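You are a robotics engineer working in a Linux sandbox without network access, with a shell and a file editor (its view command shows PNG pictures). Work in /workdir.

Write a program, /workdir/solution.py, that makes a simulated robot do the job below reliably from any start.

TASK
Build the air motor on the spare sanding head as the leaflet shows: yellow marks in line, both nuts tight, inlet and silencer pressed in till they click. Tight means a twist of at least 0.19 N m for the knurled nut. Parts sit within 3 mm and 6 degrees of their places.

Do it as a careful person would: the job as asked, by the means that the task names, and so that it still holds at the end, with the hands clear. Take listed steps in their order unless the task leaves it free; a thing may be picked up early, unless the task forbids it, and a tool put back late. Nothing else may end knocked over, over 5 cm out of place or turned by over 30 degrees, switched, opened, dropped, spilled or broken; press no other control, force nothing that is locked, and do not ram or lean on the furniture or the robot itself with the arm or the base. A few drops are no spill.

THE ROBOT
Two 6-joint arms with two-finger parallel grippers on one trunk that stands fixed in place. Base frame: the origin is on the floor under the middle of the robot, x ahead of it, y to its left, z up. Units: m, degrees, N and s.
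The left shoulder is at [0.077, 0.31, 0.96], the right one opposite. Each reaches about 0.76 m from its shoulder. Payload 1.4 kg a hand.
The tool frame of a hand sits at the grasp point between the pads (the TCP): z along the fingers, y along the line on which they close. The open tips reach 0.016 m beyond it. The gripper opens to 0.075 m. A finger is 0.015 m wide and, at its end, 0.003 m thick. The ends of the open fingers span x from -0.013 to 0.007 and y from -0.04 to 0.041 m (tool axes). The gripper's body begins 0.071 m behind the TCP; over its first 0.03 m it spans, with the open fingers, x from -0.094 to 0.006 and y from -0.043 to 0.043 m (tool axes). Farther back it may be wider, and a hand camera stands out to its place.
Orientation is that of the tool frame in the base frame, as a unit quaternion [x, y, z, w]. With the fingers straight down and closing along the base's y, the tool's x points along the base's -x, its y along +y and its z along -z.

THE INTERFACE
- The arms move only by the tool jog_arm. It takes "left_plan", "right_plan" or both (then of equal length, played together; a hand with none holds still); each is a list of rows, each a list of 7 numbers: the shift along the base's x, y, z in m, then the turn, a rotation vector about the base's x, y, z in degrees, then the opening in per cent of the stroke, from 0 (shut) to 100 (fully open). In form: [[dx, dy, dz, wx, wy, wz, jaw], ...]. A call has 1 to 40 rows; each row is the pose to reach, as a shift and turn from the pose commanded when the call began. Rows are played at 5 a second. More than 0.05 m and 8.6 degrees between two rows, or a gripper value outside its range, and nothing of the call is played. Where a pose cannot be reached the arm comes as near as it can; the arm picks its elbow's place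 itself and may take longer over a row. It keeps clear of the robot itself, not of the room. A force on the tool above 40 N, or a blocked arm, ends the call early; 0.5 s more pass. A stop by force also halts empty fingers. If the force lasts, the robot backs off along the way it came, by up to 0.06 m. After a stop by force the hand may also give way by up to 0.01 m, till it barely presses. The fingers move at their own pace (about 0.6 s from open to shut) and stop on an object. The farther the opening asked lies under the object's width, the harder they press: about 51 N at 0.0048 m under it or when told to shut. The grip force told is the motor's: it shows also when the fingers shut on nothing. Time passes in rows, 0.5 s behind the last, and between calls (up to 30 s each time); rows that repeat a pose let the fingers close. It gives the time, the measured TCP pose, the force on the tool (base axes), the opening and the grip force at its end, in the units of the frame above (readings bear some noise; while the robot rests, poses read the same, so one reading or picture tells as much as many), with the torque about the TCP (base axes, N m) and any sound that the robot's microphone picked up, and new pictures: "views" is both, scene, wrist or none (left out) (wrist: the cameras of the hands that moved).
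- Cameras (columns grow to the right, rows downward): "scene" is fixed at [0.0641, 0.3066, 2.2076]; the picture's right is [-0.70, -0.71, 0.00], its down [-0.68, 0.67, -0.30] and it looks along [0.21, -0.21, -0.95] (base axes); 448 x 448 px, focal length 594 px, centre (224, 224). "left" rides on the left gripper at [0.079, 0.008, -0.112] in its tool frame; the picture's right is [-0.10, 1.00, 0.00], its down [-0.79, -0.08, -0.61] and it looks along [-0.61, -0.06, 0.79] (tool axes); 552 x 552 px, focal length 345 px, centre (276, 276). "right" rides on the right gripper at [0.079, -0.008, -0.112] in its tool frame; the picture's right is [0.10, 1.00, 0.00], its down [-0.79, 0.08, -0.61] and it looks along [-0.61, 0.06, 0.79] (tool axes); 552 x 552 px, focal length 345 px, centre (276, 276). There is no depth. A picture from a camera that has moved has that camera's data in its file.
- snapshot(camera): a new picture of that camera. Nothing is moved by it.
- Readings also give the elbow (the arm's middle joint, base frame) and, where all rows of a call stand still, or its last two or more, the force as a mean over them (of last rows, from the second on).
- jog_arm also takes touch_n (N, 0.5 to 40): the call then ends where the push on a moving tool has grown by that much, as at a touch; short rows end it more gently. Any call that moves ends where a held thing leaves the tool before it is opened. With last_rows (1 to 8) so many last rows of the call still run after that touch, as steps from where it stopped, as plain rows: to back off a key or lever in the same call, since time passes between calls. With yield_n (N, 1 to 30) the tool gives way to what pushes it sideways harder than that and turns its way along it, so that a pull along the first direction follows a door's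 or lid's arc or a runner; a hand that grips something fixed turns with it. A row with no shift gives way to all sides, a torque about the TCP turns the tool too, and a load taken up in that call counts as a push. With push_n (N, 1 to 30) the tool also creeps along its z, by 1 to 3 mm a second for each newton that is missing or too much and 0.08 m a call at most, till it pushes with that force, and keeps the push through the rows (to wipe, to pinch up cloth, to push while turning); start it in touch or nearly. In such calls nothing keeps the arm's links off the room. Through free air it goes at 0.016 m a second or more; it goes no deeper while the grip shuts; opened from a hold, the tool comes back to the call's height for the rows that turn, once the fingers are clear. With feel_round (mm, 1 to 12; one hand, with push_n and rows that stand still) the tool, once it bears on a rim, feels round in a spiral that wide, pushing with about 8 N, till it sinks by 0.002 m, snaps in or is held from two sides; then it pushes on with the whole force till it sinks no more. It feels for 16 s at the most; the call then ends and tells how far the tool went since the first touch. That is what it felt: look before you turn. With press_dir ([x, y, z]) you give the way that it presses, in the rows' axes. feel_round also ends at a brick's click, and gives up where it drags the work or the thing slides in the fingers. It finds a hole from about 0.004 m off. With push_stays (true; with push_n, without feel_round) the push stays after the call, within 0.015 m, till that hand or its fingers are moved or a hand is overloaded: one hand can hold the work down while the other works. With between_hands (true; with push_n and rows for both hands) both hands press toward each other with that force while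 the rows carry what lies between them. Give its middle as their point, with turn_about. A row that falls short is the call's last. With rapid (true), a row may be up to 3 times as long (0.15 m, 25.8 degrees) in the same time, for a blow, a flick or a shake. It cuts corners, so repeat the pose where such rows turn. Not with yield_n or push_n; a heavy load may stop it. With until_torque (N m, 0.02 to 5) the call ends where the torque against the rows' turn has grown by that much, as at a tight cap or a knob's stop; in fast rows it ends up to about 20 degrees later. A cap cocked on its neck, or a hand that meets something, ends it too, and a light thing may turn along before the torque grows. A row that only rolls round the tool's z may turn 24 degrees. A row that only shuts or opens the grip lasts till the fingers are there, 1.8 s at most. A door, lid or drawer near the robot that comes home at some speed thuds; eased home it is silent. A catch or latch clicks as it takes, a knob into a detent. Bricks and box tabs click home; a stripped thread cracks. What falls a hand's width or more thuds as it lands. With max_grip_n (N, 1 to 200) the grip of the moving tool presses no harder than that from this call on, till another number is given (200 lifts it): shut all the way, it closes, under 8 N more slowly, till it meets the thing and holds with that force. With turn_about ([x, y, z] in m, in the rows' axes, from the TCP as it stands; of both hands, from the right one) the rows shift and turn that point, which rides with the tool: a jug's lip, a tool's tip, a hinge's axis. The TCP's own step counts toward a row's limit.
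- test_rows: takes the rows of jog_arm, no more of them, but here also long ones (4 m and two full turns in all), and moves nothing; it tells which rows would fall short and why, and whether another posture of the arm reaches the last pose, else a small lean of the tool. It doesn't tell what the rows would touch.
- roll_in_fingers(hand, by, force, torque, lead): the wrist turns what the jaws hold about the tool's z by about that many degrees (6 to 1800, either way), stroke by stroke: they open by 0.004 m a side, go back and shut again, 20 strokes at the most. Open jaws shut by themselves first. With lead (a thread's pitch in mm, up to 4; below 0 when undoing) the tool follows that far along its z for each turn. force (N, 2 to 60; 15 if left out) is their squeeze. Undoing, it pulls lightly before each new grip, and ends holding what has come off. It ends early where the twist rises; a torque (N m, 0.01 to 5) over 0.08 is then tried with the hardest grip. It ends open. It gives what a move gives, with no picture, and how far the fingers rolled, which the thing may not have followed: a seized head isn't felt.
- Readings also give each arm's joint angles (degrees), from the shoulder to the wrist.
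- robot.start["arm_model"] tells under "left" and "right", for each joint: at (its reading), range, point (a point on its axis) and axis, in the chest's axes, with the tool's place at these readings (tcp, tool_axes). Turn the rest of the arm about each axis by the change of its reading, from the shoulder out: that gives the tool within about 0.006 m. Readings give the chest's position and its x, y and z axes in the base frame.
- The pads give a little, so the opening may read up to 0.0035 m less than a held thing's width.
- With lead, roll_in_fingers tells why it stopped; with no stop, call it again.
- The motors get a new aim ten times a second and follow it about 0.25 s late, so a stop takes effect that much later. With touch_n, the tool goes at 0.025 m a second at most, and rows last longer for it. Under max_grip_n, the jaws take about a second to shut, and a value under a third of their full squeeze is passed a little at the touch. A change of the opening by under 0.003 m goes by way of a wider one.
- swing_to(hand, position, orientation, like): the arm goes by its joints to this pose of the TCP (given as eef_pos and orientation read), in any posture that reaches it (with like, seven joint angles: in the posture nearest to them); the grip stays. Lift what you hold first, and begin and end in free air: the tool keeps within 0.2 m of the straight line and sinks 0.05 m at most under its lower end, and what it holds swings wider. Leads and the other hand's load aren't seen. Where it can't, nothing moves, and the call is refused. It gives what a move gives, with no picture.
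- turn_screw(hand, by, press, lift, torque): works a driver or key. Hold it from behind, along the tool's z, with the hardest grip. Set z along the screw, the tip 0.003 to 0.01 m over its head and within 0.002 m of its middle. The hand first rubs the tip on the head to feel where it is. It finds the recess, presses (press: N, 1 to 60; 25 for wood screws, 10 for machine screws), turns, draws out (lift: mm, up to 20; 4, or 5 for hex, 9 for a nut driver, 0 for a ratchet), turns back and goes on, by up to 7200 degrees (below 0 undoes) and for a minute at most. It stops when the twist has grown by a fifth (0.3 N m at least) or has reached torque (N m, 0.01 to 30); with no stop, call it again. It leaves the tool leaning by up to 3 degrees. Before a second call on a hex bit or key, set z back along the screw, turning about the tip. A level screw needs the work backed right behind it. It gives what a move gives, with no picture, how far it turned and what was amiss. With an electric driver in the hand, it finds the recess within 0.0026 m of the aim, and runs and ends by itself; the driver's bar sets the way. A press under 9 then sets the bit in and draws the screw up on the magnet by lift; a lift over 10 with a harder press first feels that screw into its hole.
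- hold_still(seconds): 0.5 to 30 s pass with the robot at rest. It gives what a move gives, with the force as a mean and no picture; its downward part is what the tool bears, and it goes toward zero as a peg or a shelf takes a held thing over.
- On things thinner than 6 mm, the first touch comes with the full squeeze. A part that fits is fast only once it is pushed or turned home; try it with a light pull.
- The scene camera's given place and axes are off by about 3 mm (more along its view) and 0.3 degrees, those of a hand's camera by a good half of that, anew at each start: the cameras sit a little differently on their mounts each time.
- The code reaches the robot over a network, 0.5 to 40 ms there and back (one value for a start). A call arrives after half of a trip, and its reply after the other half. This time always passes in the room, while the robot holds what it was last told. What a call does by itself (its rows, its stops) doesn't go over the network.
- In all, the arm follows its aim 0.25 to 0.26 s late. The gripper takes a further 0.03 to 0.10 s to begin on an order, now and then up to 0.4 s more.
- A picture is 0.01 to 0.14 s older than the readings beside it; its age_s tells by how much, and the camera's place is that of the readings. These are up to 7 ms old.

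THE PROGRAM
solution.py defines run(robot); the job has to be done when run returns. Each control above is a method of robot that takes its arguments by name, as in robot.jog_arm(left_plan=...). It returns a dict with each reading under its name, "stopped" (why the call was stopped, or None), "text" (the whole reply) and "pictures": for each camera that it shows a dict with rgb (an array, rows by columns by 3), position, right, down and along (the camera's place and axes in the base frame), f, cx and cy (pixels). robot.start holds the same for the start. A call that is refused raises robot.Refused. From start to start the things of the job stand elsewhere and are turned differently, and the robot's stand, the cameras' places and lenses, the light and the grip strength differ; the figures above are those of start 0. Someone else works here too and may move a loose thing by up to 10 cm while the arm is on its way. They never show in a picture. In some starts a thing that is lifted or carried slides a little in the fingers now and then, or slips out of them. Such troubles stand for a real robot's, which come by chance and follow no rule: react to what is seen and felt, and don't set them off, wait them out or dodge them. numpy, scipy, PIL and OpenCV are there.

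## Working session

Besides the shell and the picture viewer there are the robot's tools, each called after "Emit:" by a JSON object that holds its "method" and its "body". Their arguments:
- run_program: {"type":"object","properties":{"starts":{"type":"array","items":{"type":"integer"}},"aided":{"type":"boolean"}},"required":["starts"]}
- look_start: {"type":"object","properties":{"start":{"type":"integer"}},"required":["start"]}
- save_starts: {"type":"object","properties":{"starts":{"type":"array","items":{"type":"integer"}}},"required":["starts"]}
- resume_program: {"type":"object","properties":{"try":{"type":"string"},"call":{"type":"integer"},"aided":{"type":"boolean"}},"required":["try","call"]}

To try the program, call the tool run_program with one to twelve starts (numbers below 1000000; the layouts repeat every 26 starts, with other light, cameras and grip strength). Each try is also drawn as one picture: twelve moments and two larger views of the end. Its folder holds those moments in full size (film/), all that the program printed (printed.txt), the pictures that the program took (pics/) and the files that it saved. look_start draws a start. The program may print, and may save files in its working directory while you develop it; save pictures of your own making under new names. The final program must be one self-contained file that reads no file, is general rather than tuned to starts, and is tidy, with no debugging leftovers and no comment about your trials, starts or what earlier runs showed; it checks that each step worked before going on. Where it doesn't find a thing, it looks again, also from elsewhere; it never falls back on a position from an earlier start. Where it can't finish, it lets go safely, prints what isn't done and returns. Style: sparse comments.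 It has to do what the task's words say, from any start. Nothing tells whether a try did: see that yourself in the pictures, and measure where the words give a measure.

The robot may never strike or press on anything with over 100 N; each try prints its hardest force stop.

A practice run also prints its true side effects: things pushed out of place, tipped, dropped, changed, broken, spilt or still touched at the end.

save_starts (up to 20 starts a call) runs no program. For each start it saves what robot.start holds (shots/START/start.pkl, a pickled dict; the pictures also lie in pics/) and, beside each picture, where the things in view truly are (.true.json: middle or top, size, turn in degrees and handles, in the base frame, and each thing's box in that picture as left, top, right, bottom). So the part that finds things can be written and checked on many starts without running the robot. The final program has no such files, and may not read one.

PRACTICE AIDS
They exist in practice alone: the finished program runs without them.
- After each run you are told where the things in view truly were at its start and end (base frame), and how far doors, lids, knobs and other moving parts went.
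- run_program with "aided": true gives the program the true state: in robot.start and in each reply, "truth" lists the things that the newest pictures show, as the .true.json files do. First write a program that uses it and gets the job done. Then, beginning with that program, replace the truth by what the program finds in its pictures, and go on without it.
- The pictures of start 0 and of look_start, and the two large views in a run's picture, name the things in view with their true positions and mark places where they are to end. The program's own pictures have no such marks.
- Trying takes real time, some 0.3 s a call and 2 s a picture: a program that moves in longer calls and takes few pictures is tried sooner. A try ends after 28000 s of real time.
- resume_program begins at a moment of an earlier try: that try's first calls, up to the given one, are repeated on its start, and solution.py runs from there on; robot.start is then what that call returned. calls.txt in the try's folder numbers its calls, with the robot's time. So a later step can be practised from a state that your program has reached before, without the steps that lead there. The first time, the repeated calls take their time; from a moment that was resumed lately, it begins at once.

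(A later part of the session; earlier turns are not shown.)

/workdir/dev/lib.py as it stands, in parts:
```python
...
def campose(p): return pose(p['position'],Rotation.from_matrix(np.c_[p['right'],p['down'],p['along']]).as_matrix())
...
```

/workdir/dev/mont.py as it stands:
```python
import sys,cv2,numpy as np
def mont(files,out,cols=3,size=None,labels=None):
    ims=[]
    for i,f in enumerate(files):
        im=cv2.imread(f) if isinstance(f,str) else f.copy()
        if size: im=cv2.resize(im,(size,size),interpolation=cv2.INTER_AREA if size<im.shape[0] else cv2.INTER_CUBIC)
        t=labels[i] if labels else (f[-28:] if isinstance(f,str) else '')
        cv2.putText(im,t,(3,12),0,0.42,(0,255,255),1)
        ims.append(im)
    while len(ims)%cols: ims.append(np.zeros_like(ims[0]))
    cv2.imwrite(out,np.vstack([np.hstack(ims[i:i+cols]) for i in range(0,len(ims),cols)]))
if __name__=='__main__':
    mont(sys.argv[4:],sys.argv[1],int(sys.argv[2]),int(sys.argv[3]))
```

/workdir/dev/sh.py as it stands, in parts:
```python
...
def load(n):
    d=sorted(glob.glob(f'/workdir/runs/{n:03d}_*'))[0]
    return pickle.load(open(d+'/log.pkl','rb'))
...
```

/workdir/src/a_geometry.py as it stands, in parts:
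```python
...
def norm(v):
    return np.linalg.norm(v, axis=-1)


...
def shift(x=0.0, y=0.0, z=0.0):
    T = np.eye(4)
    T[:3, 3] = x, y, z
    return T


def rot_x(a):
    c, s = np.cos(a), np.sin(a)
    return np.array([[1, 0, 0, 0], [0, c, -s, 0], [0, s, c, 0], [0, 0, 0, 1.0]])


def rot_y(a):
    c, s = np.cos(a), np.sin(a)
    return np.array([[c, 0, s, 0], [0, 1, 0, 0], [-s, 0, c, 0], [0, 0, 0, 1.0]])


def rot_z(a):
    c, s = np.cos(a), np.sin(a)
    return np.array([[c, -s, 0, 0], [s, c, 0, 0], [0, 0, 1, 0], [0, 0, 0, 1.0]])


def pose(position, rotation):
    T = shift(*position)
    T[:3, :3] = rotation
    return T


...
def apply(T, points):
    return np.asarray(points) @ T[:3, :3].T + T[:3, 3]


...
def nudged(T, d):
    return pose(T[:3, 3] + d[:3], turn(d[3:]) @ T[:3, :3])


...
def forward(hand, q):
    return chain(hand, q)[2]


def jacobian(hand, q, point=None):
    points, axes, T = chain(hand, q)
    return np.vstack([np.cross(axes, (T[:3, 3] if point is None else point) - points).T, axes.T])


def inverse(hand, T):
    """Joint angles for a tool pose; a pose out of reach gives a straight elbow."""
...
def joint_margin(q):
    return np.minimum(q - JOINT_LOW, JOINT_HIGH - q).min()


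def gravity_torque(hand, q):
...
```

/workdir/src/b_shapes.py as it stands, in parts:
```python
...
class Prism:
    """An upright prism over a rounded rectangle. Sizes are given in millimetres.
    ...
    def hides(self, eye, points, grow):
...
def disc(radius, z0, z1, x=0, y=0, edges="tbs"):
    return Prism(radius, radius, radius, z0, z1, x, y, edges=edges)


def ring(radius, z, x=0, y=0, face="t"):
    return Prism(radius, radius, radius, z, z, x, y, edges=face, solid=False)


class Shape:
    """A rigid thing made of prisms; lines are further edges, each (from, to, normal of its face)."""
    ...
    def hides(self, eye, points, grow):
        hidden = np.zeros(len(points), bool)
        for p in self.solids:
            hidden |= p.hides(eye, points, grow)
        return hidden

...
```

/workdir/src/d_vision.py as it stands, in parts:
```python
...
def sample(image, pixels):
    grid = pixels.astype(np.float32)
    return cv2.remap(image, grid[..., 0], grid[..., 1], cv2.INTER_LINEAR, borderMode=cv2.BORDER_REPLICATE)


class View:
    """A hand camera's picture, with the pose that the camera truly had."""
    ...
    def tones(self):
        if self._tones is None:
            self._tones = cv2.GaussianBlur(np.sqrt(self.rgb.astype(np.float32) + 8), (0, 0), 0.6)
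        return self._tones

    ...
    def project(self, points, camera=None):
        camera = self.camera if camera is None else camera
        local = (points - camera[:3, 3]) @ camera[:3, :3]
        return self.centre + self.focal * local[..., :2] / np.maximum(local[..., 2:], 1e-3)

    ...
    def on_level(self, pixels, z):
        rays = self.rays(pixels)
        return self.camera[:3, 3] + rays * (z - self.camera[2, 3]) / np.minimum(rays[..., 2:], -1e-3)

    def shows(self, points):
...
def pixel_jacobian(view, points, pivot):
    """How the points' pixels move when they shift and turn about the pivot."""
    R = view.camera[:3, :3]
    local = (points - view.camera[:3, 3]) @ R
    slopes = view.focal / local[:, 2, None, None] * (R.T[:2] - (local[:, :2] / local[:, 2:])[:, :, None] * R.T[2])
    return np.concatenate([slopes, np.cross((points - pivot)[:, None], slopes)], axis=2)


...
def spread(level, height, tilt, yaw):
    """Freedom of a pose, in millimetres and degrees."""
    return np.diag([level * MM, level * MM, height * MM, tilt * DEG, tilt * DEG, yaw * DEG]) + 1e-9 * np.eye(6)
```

View /workdir/view/a.png

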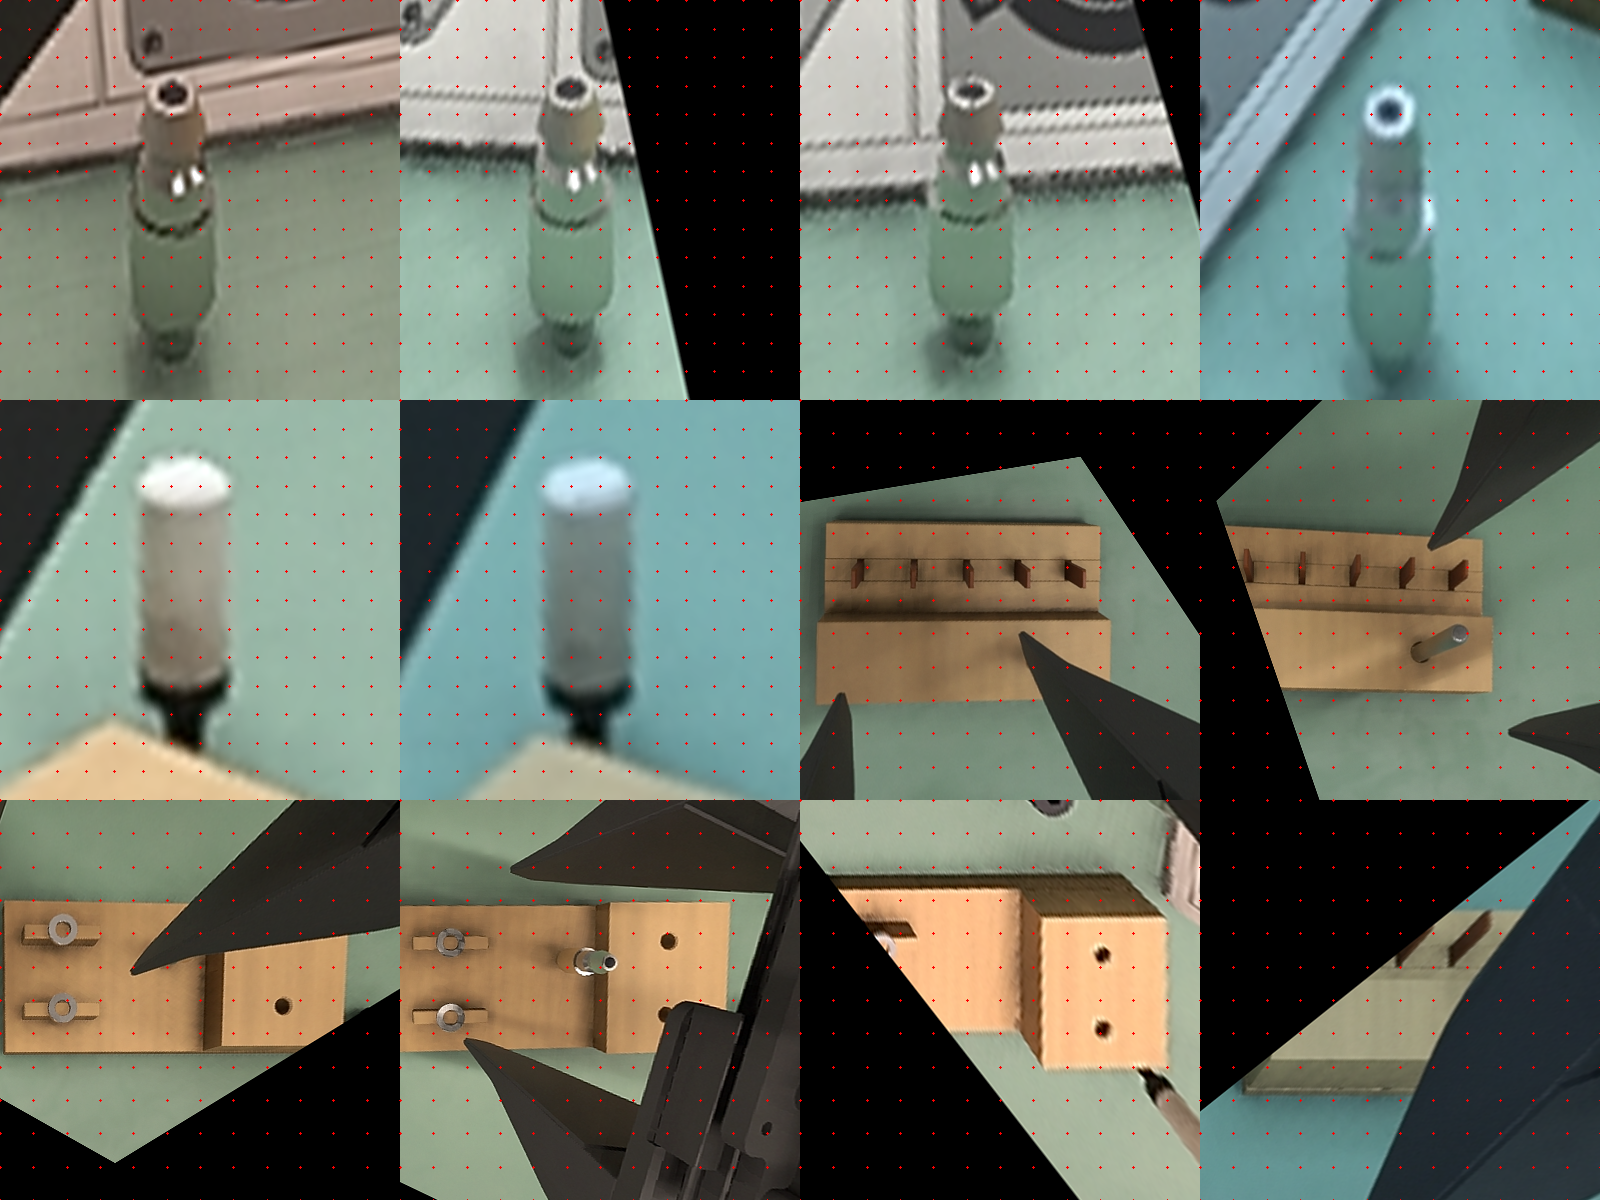

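```bash
cd /workdir; cat > src/c_parts.py <<'E'
# ---------------------------------------------------------------- the things on the table

SEAT, STUD_TOP, STUD_Y = 70, 151, 36
SCREWS = np.array([[86 * x, 86 * y, 16.3] for x, y in ((1, 1), (1, -1), (-1, -1), (-1, 1))]
                  + [[84 * np.cos(a * DEG), 84 * np.sin(a * DEG), 40.3] for a in (0, 120, 240)]) * MM


def slab(height, hole=4.7):
    holes = [ring(hole, z, 0, y, face) for y in (STUD_Y, -STUD_Y) for z, face in ((height, "t"), (0, "b"))]
    return [Prism(28.8, 46.8, 14.3, 0.1, height - 0.1)] + holes


def rotor_slots():
    lines = []
    for k, (z, normal) in itertools.product(range(5), ((29.8, UP), (0, -UP))):
        a, b, c, d = apply(rot_z(72 * k * DEG), [[19.5, 1.9, z], [8.8, 1.9, z], [8.8, -1.9, z], [19.5, -1.9, z]])
        lines += [(a, b, normal), (b, c, normal), (c, d, normal)]
    return lines


HEAD = Shape(
    [Prism(99.7, 99.7, 14, 0, 9.9, edges="t"), disc(74, 10, 36, edges=""), disc(64, 36, 48, edges=""),
     disc(50, 48, 58.5, edges="t"), Prism(28.8, 46.8, 14.3, 58.5, SEAT, edges="t"),
     Prism(30, 13, 1, 38, 66, 59, -49, -40, edges=""), ring(13.3, SEAT)]
    + [Prism(13, 8, 0.1, 10, 35, 81 * np.cos(a * DEG), 81 * np.sin(a * DEG), a, edges="") for a in (0, 120, 240)]
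    + [p for y in (STUD_Y, -STUD_Y) for p in (disc(3.95, SEAT, STUD_TOP - 2, 0, y, "s"), ring(2.6, STUD_TOP, 0, y))], 4)

SHAPES = {
    "bearing": Shape([disc(12.8, 0.2, 7.8)] + [ring(r, z, face=face) for r in (11, 7.4) for z, face in ((7.8, "t"), (0.2, "b"))]),
    "shaft": Shape([disc(5, 2, 68, edges="s"), disc(3.5, 0, 70, edges="tb")]),
    "plate": Shape(slab(10) + [ring(5.8, 10), ring(5.8, 0, face="b")], 3),
    "rotor": Shape([disc(19.85, 0, 29.8), ring(5.5, 29.8), ring(5.5, 0, face="b")], 2, rotor_slots()),
    "cylinder": Shape(slab(30, 4.5) + [ring(22.95, 30, 2.1), ring(22.95, 0, 2.1, face="b")], 3),
    "vane": Shape([Prism(5.5, 1.5, 0.3, 0, 29.6)], 1.2),
    "cover": Shape(slab(16, 4.9) + [disc(8.2, 16, 26.5, 16), disc(8.2, 16, 26.5, -16),
                                    ring(4.3, 26.6, 16), ring(4.3, 26.6, -16)], 3),
    "washer": Shape([disc(8.5, 0, 1.8, edges="t"), ring(4.5, 1.8), ring(4.5, 0, face="b")], 1.5),
    "nut": Shape([disc(12.1, 5, 18), disc(8, 0, 5, edges="b"), ring(4.2, 18)]),
    "inlet": Shape([disc(3.9, 0, 12, edges="s"), disc(7.5, 12, 26, edges="bs"), disc(5.5, 26, 40, edges="s"),
                    disc(4.2, 40, 44, edges="t"), ring(2.7, 44)], 1.5),
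    "silencer": Shape([disc(3.9, 0, 12, edges="s"), disc(7.9, 12, 47.5)], 1.5),
    "block": Shape([Prism(85, 27.5, 0.1, 0, 18, 0, 22.5), Prism(85, 22.5, 0.1, 0, 28, 0, -27.5)], 5),
    "board": Shape([Prism(62.5, 45, 0.1, 0, 8, -37.5), Prism(37.5, 45, 0.1, 0, 21, 62.5)]
                   + [p for y in (22, -22) for p in (Prism(22, 4, 0.1, 8, 16, -68, y, edges="t"), ring(5, 21, 62, y))], 5),
}
E
cat > src/e_arm.py <<'E'
# ---------------------------------------------------------------- arms

DEAD_BAND = np.array([0.35, 1.25, 0.9, 0.95, 0.9, 0.85]) * DEG
JOINT_LAG = np.array([0.12, 0.08, 0.02, 0.0, 0.12, 0.05]) * DEG
JOINT_STIFFNESS = np.array([80.0, 80.0, 80.0, 10.0, 10.0, 10.0])
FULL_OPENING = 0.075


class Arm:
    """One arm, driven in true joint angles: its reading errors and its friction are made up for."""

    def __init__(self, robot, hand):
        self.robot, self.hand = robot, hand
        self.offset = np.array([0, 0, 0, 4.0, 1.0, 0]) * DEG
        self.flex = np.zeros(6)
        self.mount = CAMERA_MOUNT[hand]
        self.sag = np.zeros(6)
        self.way = np.zeros(6)
        self.opening = FULL_OPENING
        self.note(robot.start)
        self.command = self.reading.copy()

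    def note(self, reply):
        """Takes in a reply; the joint readings are sharpened with the finer position reading."""
        self.reply = reply
        side, j = SIDE[self.hand], np.array(reply[self.hand + "_joint angles"]) * DEG
        q = np.array([-side * j[0], j[1], j[3], j[4], side * (j[5] - np.pi / 2), side * j[6]])
        J = jacobian(self.hand, q)[:3]
        miss = np.array(reply[self.hand + "_eef_pos"]) - forward(self.hand, q)[:3, 3]
        self.reading = q + J.T @ np.linalg.solve(J @ J.T + 0.015 * np.eye(3), miss)
        self.width = reply[self.hand + "_width"]

    def error(self, q):
        return self.offset + self.flex * gravity_torque(self.hand, q)

    @property
    def motor(self):
        """The readings less the play by which each link trails its motor."""
        return self.reading - JOINT_LAG * np.clip((self.command - self.sag - self.reading) / DEAD_BAND, -1, 1)

    @property
    def q(self):
        return self.motor + self.error(self.reading)

    @property
    def tool(self):
        return forward(self.hand, self.q)

    def as_read(self, q):
        return q - self.error(q - self.offset)

    def swing(self, q):
        self.command = self.as_read(q)
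        T = forward(self.hand, self.command)
        self.note(self.robot.swing_to(hand=self.hand, position=T[:3, 3].tolist(),
                                      orientation=Rotation.from_matrix(T[:3, :3]).as_quat().tolist()))

    def play(self, commands, openings=None, **options):
        """Plays joint commands as rows. Returns False if the robot stopped on the way."""
        openings = [self.opening] * len(commands) if openings is None else openings
        steps, last = [], self.command
        for command, opening in zip(commands, openings):
            command = np.clip(command, JOINT_LOW - [5 * DEG, 5 * DEG, 8 * DEG, 5 * DEG, 4 * DEG, 4 * DEG], JOINT_HIGH + 3 * DEG)
            d = gap(forward(self.hand, command), forward(self.hand, last))
            count = 1 + int(max(norm(d[:3]) / 0.046, norm(d[3:]) / (8 * DEG)))
            steps += [(last + (command - last) * (i + 1) / count, opening) for i in range(count)]
            last = command
        for first in range(0, len(steps), 40):
            part, origin, rows = steps[first:first + 40], forward(self.hand, self.command), []
            for command, opening in part:
                d = gap(forward(self.hand, command), origin)
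                rows.append([*d[:3].tolist(), *(d[3:] / DEG).tolist(), float(np.clip(100 * opening / FULL_OPENING, 0, 100))])
            self.note(self.robot.jog_arm(**{self.hand + "_plan": rows}, **options))
            self.command, self.opening = part[-1]
            if self.reply["stopped"]:
                self.command = self.reading.copy()
                return False
        return True

    def commands_for(self, path):
        """Commands that lead each joint by its friction, so that the arm itself runs along the path."""
        commands, last = [], self.q
        for q in path:
            self.way = np.clip(self.way + (q - last) / (0.12 * DEG), -1, 1)
            commands.append(self.as_read(q) + self.sag + self.way * (DEAD_BAND + JOINT_LAG))
            last = q
        return commands

    def follow(self, path, learn=False, **options):
        begin, commands = self.q, self.commands_for(path)
        first_way = np.clip((path[0] - begin) / (0.12 * DEG), -1, 1)
        taut = self.reading + self.sag + 0.8 * first_way * DEAD_BAND
        done = self.play([taut] + commands + commands[-1:], **options)
        if done and learn:
            moved = np.abs(path[-1] - ([begin] + list(path))[-min(4, len(path) + 1)]) > 1.5 * DEG
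            self.sag += 0.5 * moved * np.clip(path[-1] - self.q, -4 * DEG, 4 * DEG)
        return done

    def joint_path(self, start, goal, step=0.035):
        count = 1
        while True:
            path = [start + (goal - start) * i / count for i in range(count + 1)]
            poses = [forward(self.hand, q) for q in path]
            gaps = np.array([gap(a, b) for a, b in zip(poses[1:], poses)])
            excess = max(norm(gaps[:, :3]).max() / step, norm(gaps[:, 3:]).max() / (7 * DEG))
            if excess <= 1:
                return path[1:]
            count = max(count + 1, int(count * excess))

    def line_path(self, start, goal, step):
        d = gap(goal, start)
        count = 1 + int(max(norm(d[:3]) / step, norm(d[3:]) / (6 * DEG)))
        return [inverse(self.hand, nudged(start, d * (i + 1) / count)) for i in range(count)]

    def view(self):
        picture = self.robot.snapshot(camera=self.hand)["pictures"][self.hand]
        view = View(picture, self.tool @ self.mount, self.mount, self.width)
        view.arm, view.motor, view.opening = self, self.motor, self.width
        return view
E
cat > src/f_head.py <<'E'
# ---------------------------------------------------------------- the head as a landmark

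def dark_spots(view, radii=(2.5, 3.5, 5)):
    """Pixels that are dark inside a bright ring, the clearest first."""
    grey = view.tones.mean(2)
    best = np.zeros_like(grey)
    for r in radii:
        soft = cv2.GaussianBlur(grey, (0, 0), r / 6)
        around = [cv2.warpAffine(soft, np.array([[1, 0, r * np.cos(a)], [0, 1, r * np.sin(a)]]), soft.shape[::-1],
                                 borderMode=cv2.BORDER_REPLICATE) for a in np.arange(8) * np.pi / 4]
        best = np.maximum(best, np.partition(around, 1, axis=0)[1] - soft)
    rows, columns = np.nonzero((best == cv2.dilate(best, np.ones((9, 9)))) & (best > 0.8) & (view.clear > 0))
    order = np.argsort(-best[rows, columns])[:60]
    return np.column_stack([columns, rows])[order].astype(float)


def screw_marks(view, head, reach=3.0):
    """The screw sockets of the head that show near where they are expected: (point, pixel) each."""
    margin = int(reach * 4)
    ticks = np.arange(-15 - margin, 16 + margin) * 0.25 * MM
    patch = np.stack([*np.meshgrid(ticks, ticks), np.zeros((len(ticks), len(ticks)))], -1)
    radius = norm(patch[margin:-margin, margin:-margin])
    template = np.clip(radius / (1.4 * MM) - 1, 0, 1).astype(np.float32)
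    inside = (radius < 3.8 * MM).astype(np.float32)
    rim = 4 * MM * np.array([[1, 0, 0], [-1, 0, 0], [0, 1, 0], [0, -1, 0]])
    eye, marks = apply(inv(head), view.camera[:3, 3]), []
    for screw in SCREWS:
        if not view.shows(apply(head, screw + rim)).all() or HEAD.hides(eye, screw + rim, 0).any():
            continue
        flat = sample(view.tones, view.project(apply(head, screw + patch))).mean(2)
        match = np.nan_to_num(cv2.matchTemplate(flat, template, cv2.TM_CCOEFF_NORMED, mask=inside), posinf=0, neginf=0)
        v, u = np.unravel_index(match.argmax(), match.shape)
        if match[v, u] > 0.7 and 0 < min(u, v) and max(u, v) < 2 * margin:
            du, dv = ((a - c) / (2 * min(a + c - 2 * b, -1e-6)) for a, b, c in (match[v, u - 1:u + 2], match[v - 1:v + 2, u]))
            marks.append((screw, view.project(apply(head, screw + 0.25 * MM * np.array([u + du - margin, v + dv - margin, 0])))))
    return marks


def head_from_marks(view, head, marks):
    points, pixels = (np.array(column) for column in zip(*marks))
    freedom, x, guess = spread(40, 20, 4, 4), np.zeros(6), head
    for _ in range(4):
        J = pixel_jacobian(view, apply(head, points), head[:3, 3]).reshape(-1, 6) @ freedom
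        error = (pixels - view.project(apply(head, points))).ravel()
        x = x + np.linalg.solve(J.T @ J + np.eye(6), J.T @ error - x)
        head = nudged(guess, freedom @ x)
    return head


def recognise_head(view):
    """Finds the pattern of the seven screws without knowing where the head stands."""
    spots = dark_spots(view)
    if len(spots) < 5:
        return None
    guesses = []
    for i, j in itertools.combinations(range(len(SCREWS)), 2):
        a, b = (view.on_level(spots, TABLE_Z + SCREWS[k, 2])[:, :2] @ [1, 1j] for k in (i, j))
        first, second = SCREWS[[i, j], :2] @ [1, 1j]
        ratio = (b[None] - a[:, None]) / (second - first)
        for m, n in zip(*np.nonzero((np.abs(np.abs(ratio) - 1) < 0.12) & (np.abs(np.angle(ratio)) < 30 * DEG))):
            places = a[m] + ratio[m, n] * (SCREWS[:, :2] @ [1, 1j] - first)
            misses = norm(view.project(np.column_stack([places.real, places.imag, TABLE_Z + SCREWS[:, 2]]))[:, None] - spots)
            middle = places[:4].mean()
            guess = shift(middle.real, middle.imag, TABLE_Z) @ rot_z(np.angle(ratio[m, n]))
            guesses.append((np.exp(-(misses.min(1) / 7) ** 2).sum(), guess, misses))
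    for _, guess, misses in sorted(guesses, key=lambda g: -g[0])[:8]:
        head = head_from_marks(view, guess, [(s, spots[m.argmin()]) for s, m in zip(SCREWS, misses) if m.min() < 9])
        marks = screw_marks(view, head)
        if len(marks) >= 4:
            fit = Fit([view], HEAD, head_from_marks(view, head, marks), spread(5, 5, 2, 2), (3, 2), marks=marks)
            if fit.support > 0.6:
                return fit
    return None
E
cat > dev/build.py <<'E'
import sys,glob
parts=[open(f).read().rstrip('\n')+'\n' for f in sorted(glob.glob('/workdir/src/*.py'))]+[open(f).read() for f in sys.argv[1:]]
open('/workdir/solution.py','w').write('\n\n'.join(parts))
E
cat > dev/e4.py <<'E'
import pickle,time
def run(robot):
    np.set_printoptions(suppress=True,linewidth=200)
    arms={h:Arm(robot,h) for h in SIDE}; log=[]; t0=time.time()
    def P(h,x,y,z,yaw,pitch): return inverse(h,shift(x,y*SIDE[h],z)@rot_z(yaw*SIDE[h]*DEG)@rot_y(-pitch*DEG)@DOWN)
    S=[(.25,.33,.97,0,-8),(.34,.33,1.0,0,8),(.44,.33,1.01,0,20),(.55,.34,1.01,0,30),(.50,.12,1.03,-20,30),(.42,.11,1.02,-20,14),(.34,.1,1.0,-15,5),(.25,.09,.97,-10,-6)]
    def shot(a,q,tag):
        a.follow(a.joint_path(a.q,q),learn=True)
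        r=robot.snapshot(camera=a.hand); p=r['pictures'][a.hand]
        log.append(dict(h=a.hand,tag=tag,p=p,truth=r.get('truth'),motor=a.motor,reading=a.reading,command=a.command,sag=a.sag.copy(),way=a.way,goal=q,reply=a.reply))
        print(tag,np.round((a.q-q)/DEG,2),np.round(a.sag/DEG,1),a.reply['stopped'],[k for k in a.reply if 'reach' in k],round(joint_margin(q)/DEG))
        return View(p,a.tool@a.mount,a.mount,a.width)
    for h in sorted(SIDE,key=lambda h:-abs(arms[h].tool[1,3])):
        arms[h].swing(P(h,*S[0])); print(arms[h].reply['text'][-300:],(arms[h].command-arms[h].reading)/DEG)
    for h,a in arms.items():
        fits=[]
        for i,s in enumerate(S):
            v=shot(a,P(h,*s),'survey')
            if i in(4,5,6):
                f=recognise_head(v)
                if f: fits.append(f); print('head',f.pose[:3,3].round(4),round(f.support,2))
        if fits: H=max(fits,key=lambda f:f.count).pose[:3,3]*[1,1,0]+[0,0,.78]
        rng=np.random.default_rng(1); n=0
        while n<7:
            R=rot_z(rng.uniform(-130,130)*DEG)@rot_y(-rng.uniform(-15,55)*DEG)@rot_x(rng.uniform(-20,20)*DEG)@DOWN
            d=R[:3,:3]@[-np.sin(.3),0,np.cos(.3)]
            T=shift(*(H-d*rng.uniform(.26,.36)-R[:3,:3]@a.mount[:3,3]))@R; q=inverse(h,T)
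            if joint_margin(q)<2*DEG or min(forward(h,x)[2,3] for x in a.joint_path(a.q,q,.02))<.93: continue
            if min(SIDE[h]*apply(T,[[0,0,0],[.09,0,-.12],[-.09,0,-.1]])[:,1])<-.14: continue
            shot(a,q,'cal'); n+=1
        a.follow(a.joint_path(a.q,P(h,*S[6])));a.follow(a.joint_path(a.q,P(h,*S[0])))
    log.append(dict(h='scene',tag='scene',p=robot.snapshot(camera='scene')['pictures']['scene']))
    pickle.dump(log,open('log.pkl','wb')); print('real',time.time()-t0,time.process_time())
E
python3 dev/build.py dev/e4.py; cat > dev/t.py <<'E'
from lib import *
L=pickle.load(open('runs/008_start0/log.pkl','rb')); t=time.time(); n=0;ok=0
for e in L:
    for h,p in e['r'].get('pictures',{}).items():
        q=inverse(h,campose(p)@inv(CAMERA_MOUNT[h]))+np.array([0,0,0,1,1,0])*DEG
        f=recognise_head(View(p,forward(h,q)@CAMERA_MOUNT[h],CAMERA_MOUNT[h],.075)); n+=1; ok+=f is not None
        print(f and round(f.support,2),end=' ')
print(ok,n,(time.time()-t)/n)
E
python3 dev/t.py
```

```text
0.94 0.95 0.89 None 0.89 0.94 0.91 0.91 0.9 None 0.9 0.95 0.9 None None 0.89 None 0.89 0.9 0.91 None 0.95 0.91 0.92 0.88 0.89 0.9 0.87 None 0.85 0.9 0.92 0.91 0.92 0.92 0.92 0.95 0.92 0.84 None 0.88 None 0.63 0.92 0.94 0.92 0.93 0.95 None 0.92 0.94 0.92 0.92 0.92 0.92 None 45 56 0.15117558411189488
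```

Emit:
{"method": "run_program", "body": {"starts": [4], "aided": true}}

```text
start 4: the program ran to its end; ended at 83 s after 67 calls; force stops 0; side effects: none; picture: runs/010_start4/film.png
truly, at the start (base frame, m): ball bearing middle [0.377, 0.055, 0.744], turned -160.0 degrees; ball bearing middle [0.385, -0.131, 0.744], turned -114.0 degrees; motor shaft middle [0.63, 0.247, 0.781], turned -62.0 degrees; end plate middle [0.378, 0.269, 0.745], turned 25.0 degrees; end plate middle [0.499, -0.216, 0.745], turned -103.0 degrees; rotor middle [0.431, 0.172, 0.755], turned -177.0 degrees; motor cylinder middle [0.555, 0.492, 0.755], turned -172.0 degrees; vane middle [0.515, 0.242, 0.761], turned -62.0 degrees; vane middle [0.544, 0.257, 0.761], turned -62.0 degrees; vane middle [0.572, 0.272, 0.761], turned -62.0 degrees; vane middle [0.6, 0.287, 0.761], turned -62.0 degrees; vane middle [0.628, 0.302, 0.761], turned -62.0 degrees; motor cover middle [0.395, -0.298, 0.754], turned -180.0 degrees; knurled nut middle [0.372, -0.038, 0.749], turned 4.0 degrees; knurled nut middle [0.742, -0.328, 0.749], turned -135.0 degrees; air inlet middle [0.473, -0.206, 0.772], turned 147.0 degrees
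truly, at the end (base frame, m): ball bearing middle [0.377, 0.055, 0.744], turned -160.0 degrees; ball bearing middle [0.385, -0.131, 0.744], turned -114.0 degrees; motor shaft middle [0.63, 0.247, 0.781], turned -62.0 degrees; end plate middle [0.378, 0.269, 0.745], turned 25.0 degrees; end plate middle [0.499, -0.216, 0.745], turned -103.0 degrees; rotor middle [0.431, 0.172, 0.755], turned -177.0 degrees; motor cylinder middle [0.555, 0.492, 0.755], turned -172.0 degrees; motor cover middle [0.395, -0.298, 0.754], turned -180.0 degrees; washer middle [0.615, -0.223, 0.757], turned -77.0 degrees; washer middle [0.625, -0.266, 0.757], turned -77.0 degrees; knurled nut middle [0.372, -0.038, 0.749], turned 4.0 degrees; knurled nut middle [0.742, -0.328, 0.749], turned -135.0 degrees; air inlet middle [0.473, -0.206, 0.772], turned 147.0 degrees; silencer middle [0.457, -0.357, 0.764], turned -14.0 degrees; vane block middle [0.582, 0.253, 0.754], turned -62.0 degrees
0.12  0.16 -0.14  0.32] [ 0.  -0.1 -0.2  0.   0.1  0. ] None [] 23
survey [-0.34 -0.32  0.97 -0.34 -0.07  0.1 ] [ 0.2 -0.1 -0.2  0.   0.1 -0.1] None [] 20
survey [ 0.15 -0.23 -0.24  0.09  0.21  0.11] [ 0.1 -0.1 -0.1 -0.   0.1 -0.1] None [] 3
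head [0.5137 0.0206 0.7323] 0.88
survey [ 0.08  0.34 -0.28  0.67 -0.23 -0.33] [ 0.1 -0.3  0.1 -0.   0.1  0.1] None [] 3
head [0.5185 0.0262 0.7309] 0.85
survey [ 0.13 -0.1  -0.    0.05  0.05 -0.32] [ 0.  -0.3  0.1 -0.1  0.1  0.2] None [] 4
cal [-0.1  -0.34  0.54 -0.12  0.04  0.53] [ 0.  -0.1 -0.2 -0.   0.  -0. ] None [] 19
cal [ 0.07 -0.47  0.44 -0.28 -0.03 -0.37] [-0.   0.1 -0.4  0.1  0.1  0.1] None [] 8
cal [-0.16  0.34  0.04 -0.14 -0.3  -0.05] [-0.  -0.  -0.4  0.1  0.1  0.2] None [] 6
cal [ 0.1   0.32 -0.25 -0.14  0.13  0.25] [-0.  -0.2 -0.4  0.2 -0.   0. ] None [] 15
cal [-0.07  0.27 -0.29  0.28  0.02  0.44] [-0.  -0.3 -0.3  0.1 -0.  -0.2] None [] 31
cal [-0.01 -0.45  0.06 -0.05 -0.16 -0.56] [-0.  -0.1 -0.3  0.1  0.1  0.1] None [] 21
cal [ 0.24 -0.21 -0.19  0.1   0.56  0.58] [-0.2 -0.1 -0.3  0.  -0.2 -0.2] None [] 13
survey [ 0.06 -0.46  0.08 -0.2  -0.3  -0.26] [0.  0.  0.  0.  0.  0.1] None [] 4
survey [-0.01  0.62 -0.07 -0.01  0.31 -0.1 ] [ 0.  -0.3  0.   0.  -0.2  0.1] None [] 10
survey [-0.1  -0.21  0.67 -0.18  0.2  -0.08] [ 0.  -0.2 -0.3  0.1 -0.2  0.1] None [] 18
survey [ 0.07 -0.29  0.24 -0.24  0.25 -0.26] [ 0.  -0.1 -0.4  0.2 -0.2  0.1] None [] 23
survey [ 0.24  0.47 -0.15  0.48 -0.14  0.  ] [-0.1 -0.1 -0.4  0.2 -0.1  0.1] None [] 20
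head [0.5111 0.0013 0.7413] 0.91
survey [-0.09  0.12  0.35 -0.15 -0.45 -0.  ] [-0.1 -0.1 -0.4  0.3 -0.1  0.1] None [] 3
head [ 0.5103 -0.01    0.7374] 0.9
survey [-0.06  0.14 -0.18  0.68  0.35  0.23] [-0.1 -0.1 -0.3  0.3 -0.1  0. ] None [] 3
head [ 0.5137 -0.0174  0.7302] 0.61
survey [-0.07 -0.11 -0.11  0.15  0.25 -0.08] [-0.  -0.1 -0.3  0.2 -0.2  0.1] None [] 4
cal [ 0.01 -0.23  0.21 -0.05 -0.5   0.16] [-0.   0.  -0.4  0.2  0.  -0. ] None [] 17
cal [-0.01  0.   -0.66  0.81  0.3  -0.11] [-0.   0.  -0.  -0.2 -0.1  0. ] None [] 34
cal [ 0.05  0.14 -0.03 -0.32 -0.18 -0.2 ] [-0.1 -0.  -0.  -0.  -0.   0.1] None [] 3
cal [-0.01  0.32 -0.57  0.6  -0.28  0.33] [-0.1 -0.  -0.  -0.  -0.  -0. ] None [] 3
cal [-0.02  0.19  0.29 -0.18  0.27 -0.29] [-0.1 -0.1 -0.2  0.1 -0.2  0.1] None [] 21
cal [-0.17 -0.29  0.33 -0.2  -0.09  0.19] [ 0.   0.  -0.3  0.2 -0.1  0. ] None [] 6
cal [ 0.27  0.77 -0.63  0.51 -0.33 -0.19] [-0.1  0.  -0.  -0.1  0.1  0.1] None [] 13
real 94.26625919342041 2.008060996
```

```bash
cd /workdir; cut -c1-150 runs/010_start4/printed.txt
```

```text
e: [3.1, -0.2, 0.6]
right_ft_torque: [0.03, 0.05, 0.01]
right_width: 0.075
right_finger_force: 0.0
right_joint angles: [-6.8, 0.7, 0.0, 108.4, 76.5, 91.0, -9.4]
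right_elbow: [0.0811, -0.3029, 1.2229]
chest position: [-0.0, 0.0001, 0.96]
chest axes: [[1.0, 0.0, 0.0], [0.0, 1.0, 0.0], [0.0, 0.0, 1.0]] [ 0.14763269 -1.24873615  0.95386058 -1.36219838 -0.91503167 -2.80126728]
e: [3.4, -0.7, 1.0]
right_ft_torque: [0.03, 0.04, 0.03]
right_width: 0.075
right_finger_force: 0.1
right_joint angles: [-6.7, 0.6, 0.0, 108.4, 75.9, 91.3, -7.3]
right_elbow: [0.0811, -0.3029, 1.2229]
chest position: [-0.0, 0.0001, 0.96]
chest axes: [[1.0, 0.0, 0.0], [0.0, 1.0, 0.0], [0.0, 0.0, 1.0]] [ 0.09240974 -1.04285648  0.75486115 -1.86881751 -0.85261242 -1.20718907]
survey [-0.2  -0.15 -0.19  0.01  0.08  0.05] [ 0.  0.  0. -0.  0.  0.] None [] 4
survey [ 0.01  0.51 -0.09 -0.02 -0.1   0.21] [ 0.  -0.3  0.   0.   0.1  0. ] None [] 10
survey [ 0.05 -0.04  0.37 -0.15 -0.07 -0.03] [ 0.  -0.2 -0.1  0.1  0.1  0. ] None [] 18
survey [ 0.03 -0.21  0.12  0.16 -0.14  0.32] [ 0.  -0.1 -0.2  0.   0.1  0. ] None [] 23
survey [-0.34 -0.32  0.97 -0.34 -0.07  0.1 ] [ 0.2 -0.1 -0.2  0.   0.1 -0.1] None [] 20
survey [ 0.15 -0.23 -0.24  0.09  0.21  0.11] [ 0.1 -0.1 -0.1 -0.   0.1 -0.1] None [] 3
head [0.5137 0.0206 0.7323] 0.88
survey [ 0.08  0.34 -0.28  0.67 -0.23 -0.33] [ 0.1 -0.3  0.1 -0.   0.1  0.1] None [] 3
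head [0.5185 0.0262 0.7309] 0.85
survey [ 0.13 -0.1  -0.    0.05  0.05 -0.32] [ 0.  -0.3  0.1 -0.1  0.1  0.2] None [] 4
cal [-0.1  -0.34  0.54 -0.12  0.04  0.53] [ 0.  -0.1 -0.2 -0.   0.  -0. ] None [] 19
cal [ 0.07 -0.47  0.44 -0.28 -0.03 -0.37] [-0.   0.1 -0.4  0.1  0.1  0.1] None [] 8
cal [-0.16  0.34  0.04 -0.14 -0.3  -0.05] [-0.  -0.  -0.4  0.1  0.1  0.2] None [] 6
cal [ 0.1   0.32 -0.25 -0.14  0.13  0.25] [-0.  -0.2 -0.4  0.2 -0.   0. ] None [] 15
cal [-0.07  0.27 -0.29  0.28  0.02  0.44] [-0.  -0.3 -0.3  0.1 -0.  -0.2] None [] 31
cal [-0.01 -0.45  0.06 -0.05 -0.16 -0.56] [-0.  -0.1 -0.3  0.1  0.1  0.1] None [] 21
cal [ 0.24 -0.21 -0.19  0.1   0.56  0.58] [-0.2 -0.1 -0.3  0.  -0.2 -0.2] None [] 13
survey [ 0.06 -0.46  0.08 -0.2  -0.3  -0.26] [0.  0.  0.  0.  0.  0.1] None [] 4
survey [-0.01  0.62 -0.07 -0.01  0.31 -0.1 ] [ 0.  -0.3  0.   0.  -0.2  0.1] None [] 10
survey [-0.1  -0.21  0.67 -0.18  0.2  -0.08] [ 0.  -0.2 -0.3  0.1 -0.2  0.1] None [] 18
survey [ 0.07 -0.29  0.24 -0.24  0.25 -0.26] [ 0.  -0.1 -0.4  0.2 -0.2  0.1] None [] 23
survey [ 0.24  0.47 -0.15  0.48 -0.14  0.  ] [-0.1 -0.1 -0.4  0.2 -0.1  0.1] None [] 20
head [0.5111 0.0013 0.7413] 0.91
survey [-0.09  0.12  0.35 -0.15 -0.45 -0.  ] [-0.1 -0.1 -0.4  0.3 -0.1  0.1] None [] 3
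head [ 0.5103 -0.01    0.7374] 0.9
survey [-0.06  0.14 -0.18  0.68  0.35  0.23] [-0.1 -0.1 -0.3  0.3 -0.1  0. ] None [] 3
head [ 0.5137 -0.0174  0.7302] 0.61
survey [-0.07 -0.11 -0.11  0.15  0.25 -0.08] [-0.  -0.1 -0.3  0.2 -0.2  0.1] None [] 4
cal [ 0.01 -0.23  0.21 -0.05 -0.5   0.16] [-0.   0.  -0.4  0.2  0.  -0. ] None [] 17
cal [-0.01  0.   -0.66  0.81  0.3  -0.11] [-0.   0.  -0.  -0.2 -0.1  0. ] None [] 34
cal [ 0.05  0.14 -0.03 -0.32 -0.18 -0.2 ] [-0.1 -0.  -0.  -0.  -0.   0.1] None [] 3
cal [-0.01  0.32 -0.57  0.6  -0.28  0.33] [-0.1 -0.  -0.  -0.  -0.  -0. ] None [] 3
cal [-0.02  0.19  0.29 -0.18  0.27 -0.29] [-0.1 -0.1 -0.2  0.1 -0.2  0.1] None [] 21
cal [-0.17 -0.29  0.33 -0.2  -0.09  0.19] [ 0.   0.  -0.3  0.2 -0.1  0. ] None [] 6
cal [ 0.27  0.77 -0.63  0.51 -0.33 -0.19] [-0.1  0.  -0.  -0.1  0.1  0.1] None [] 13
real 94.26625919342041 2.008060996
```

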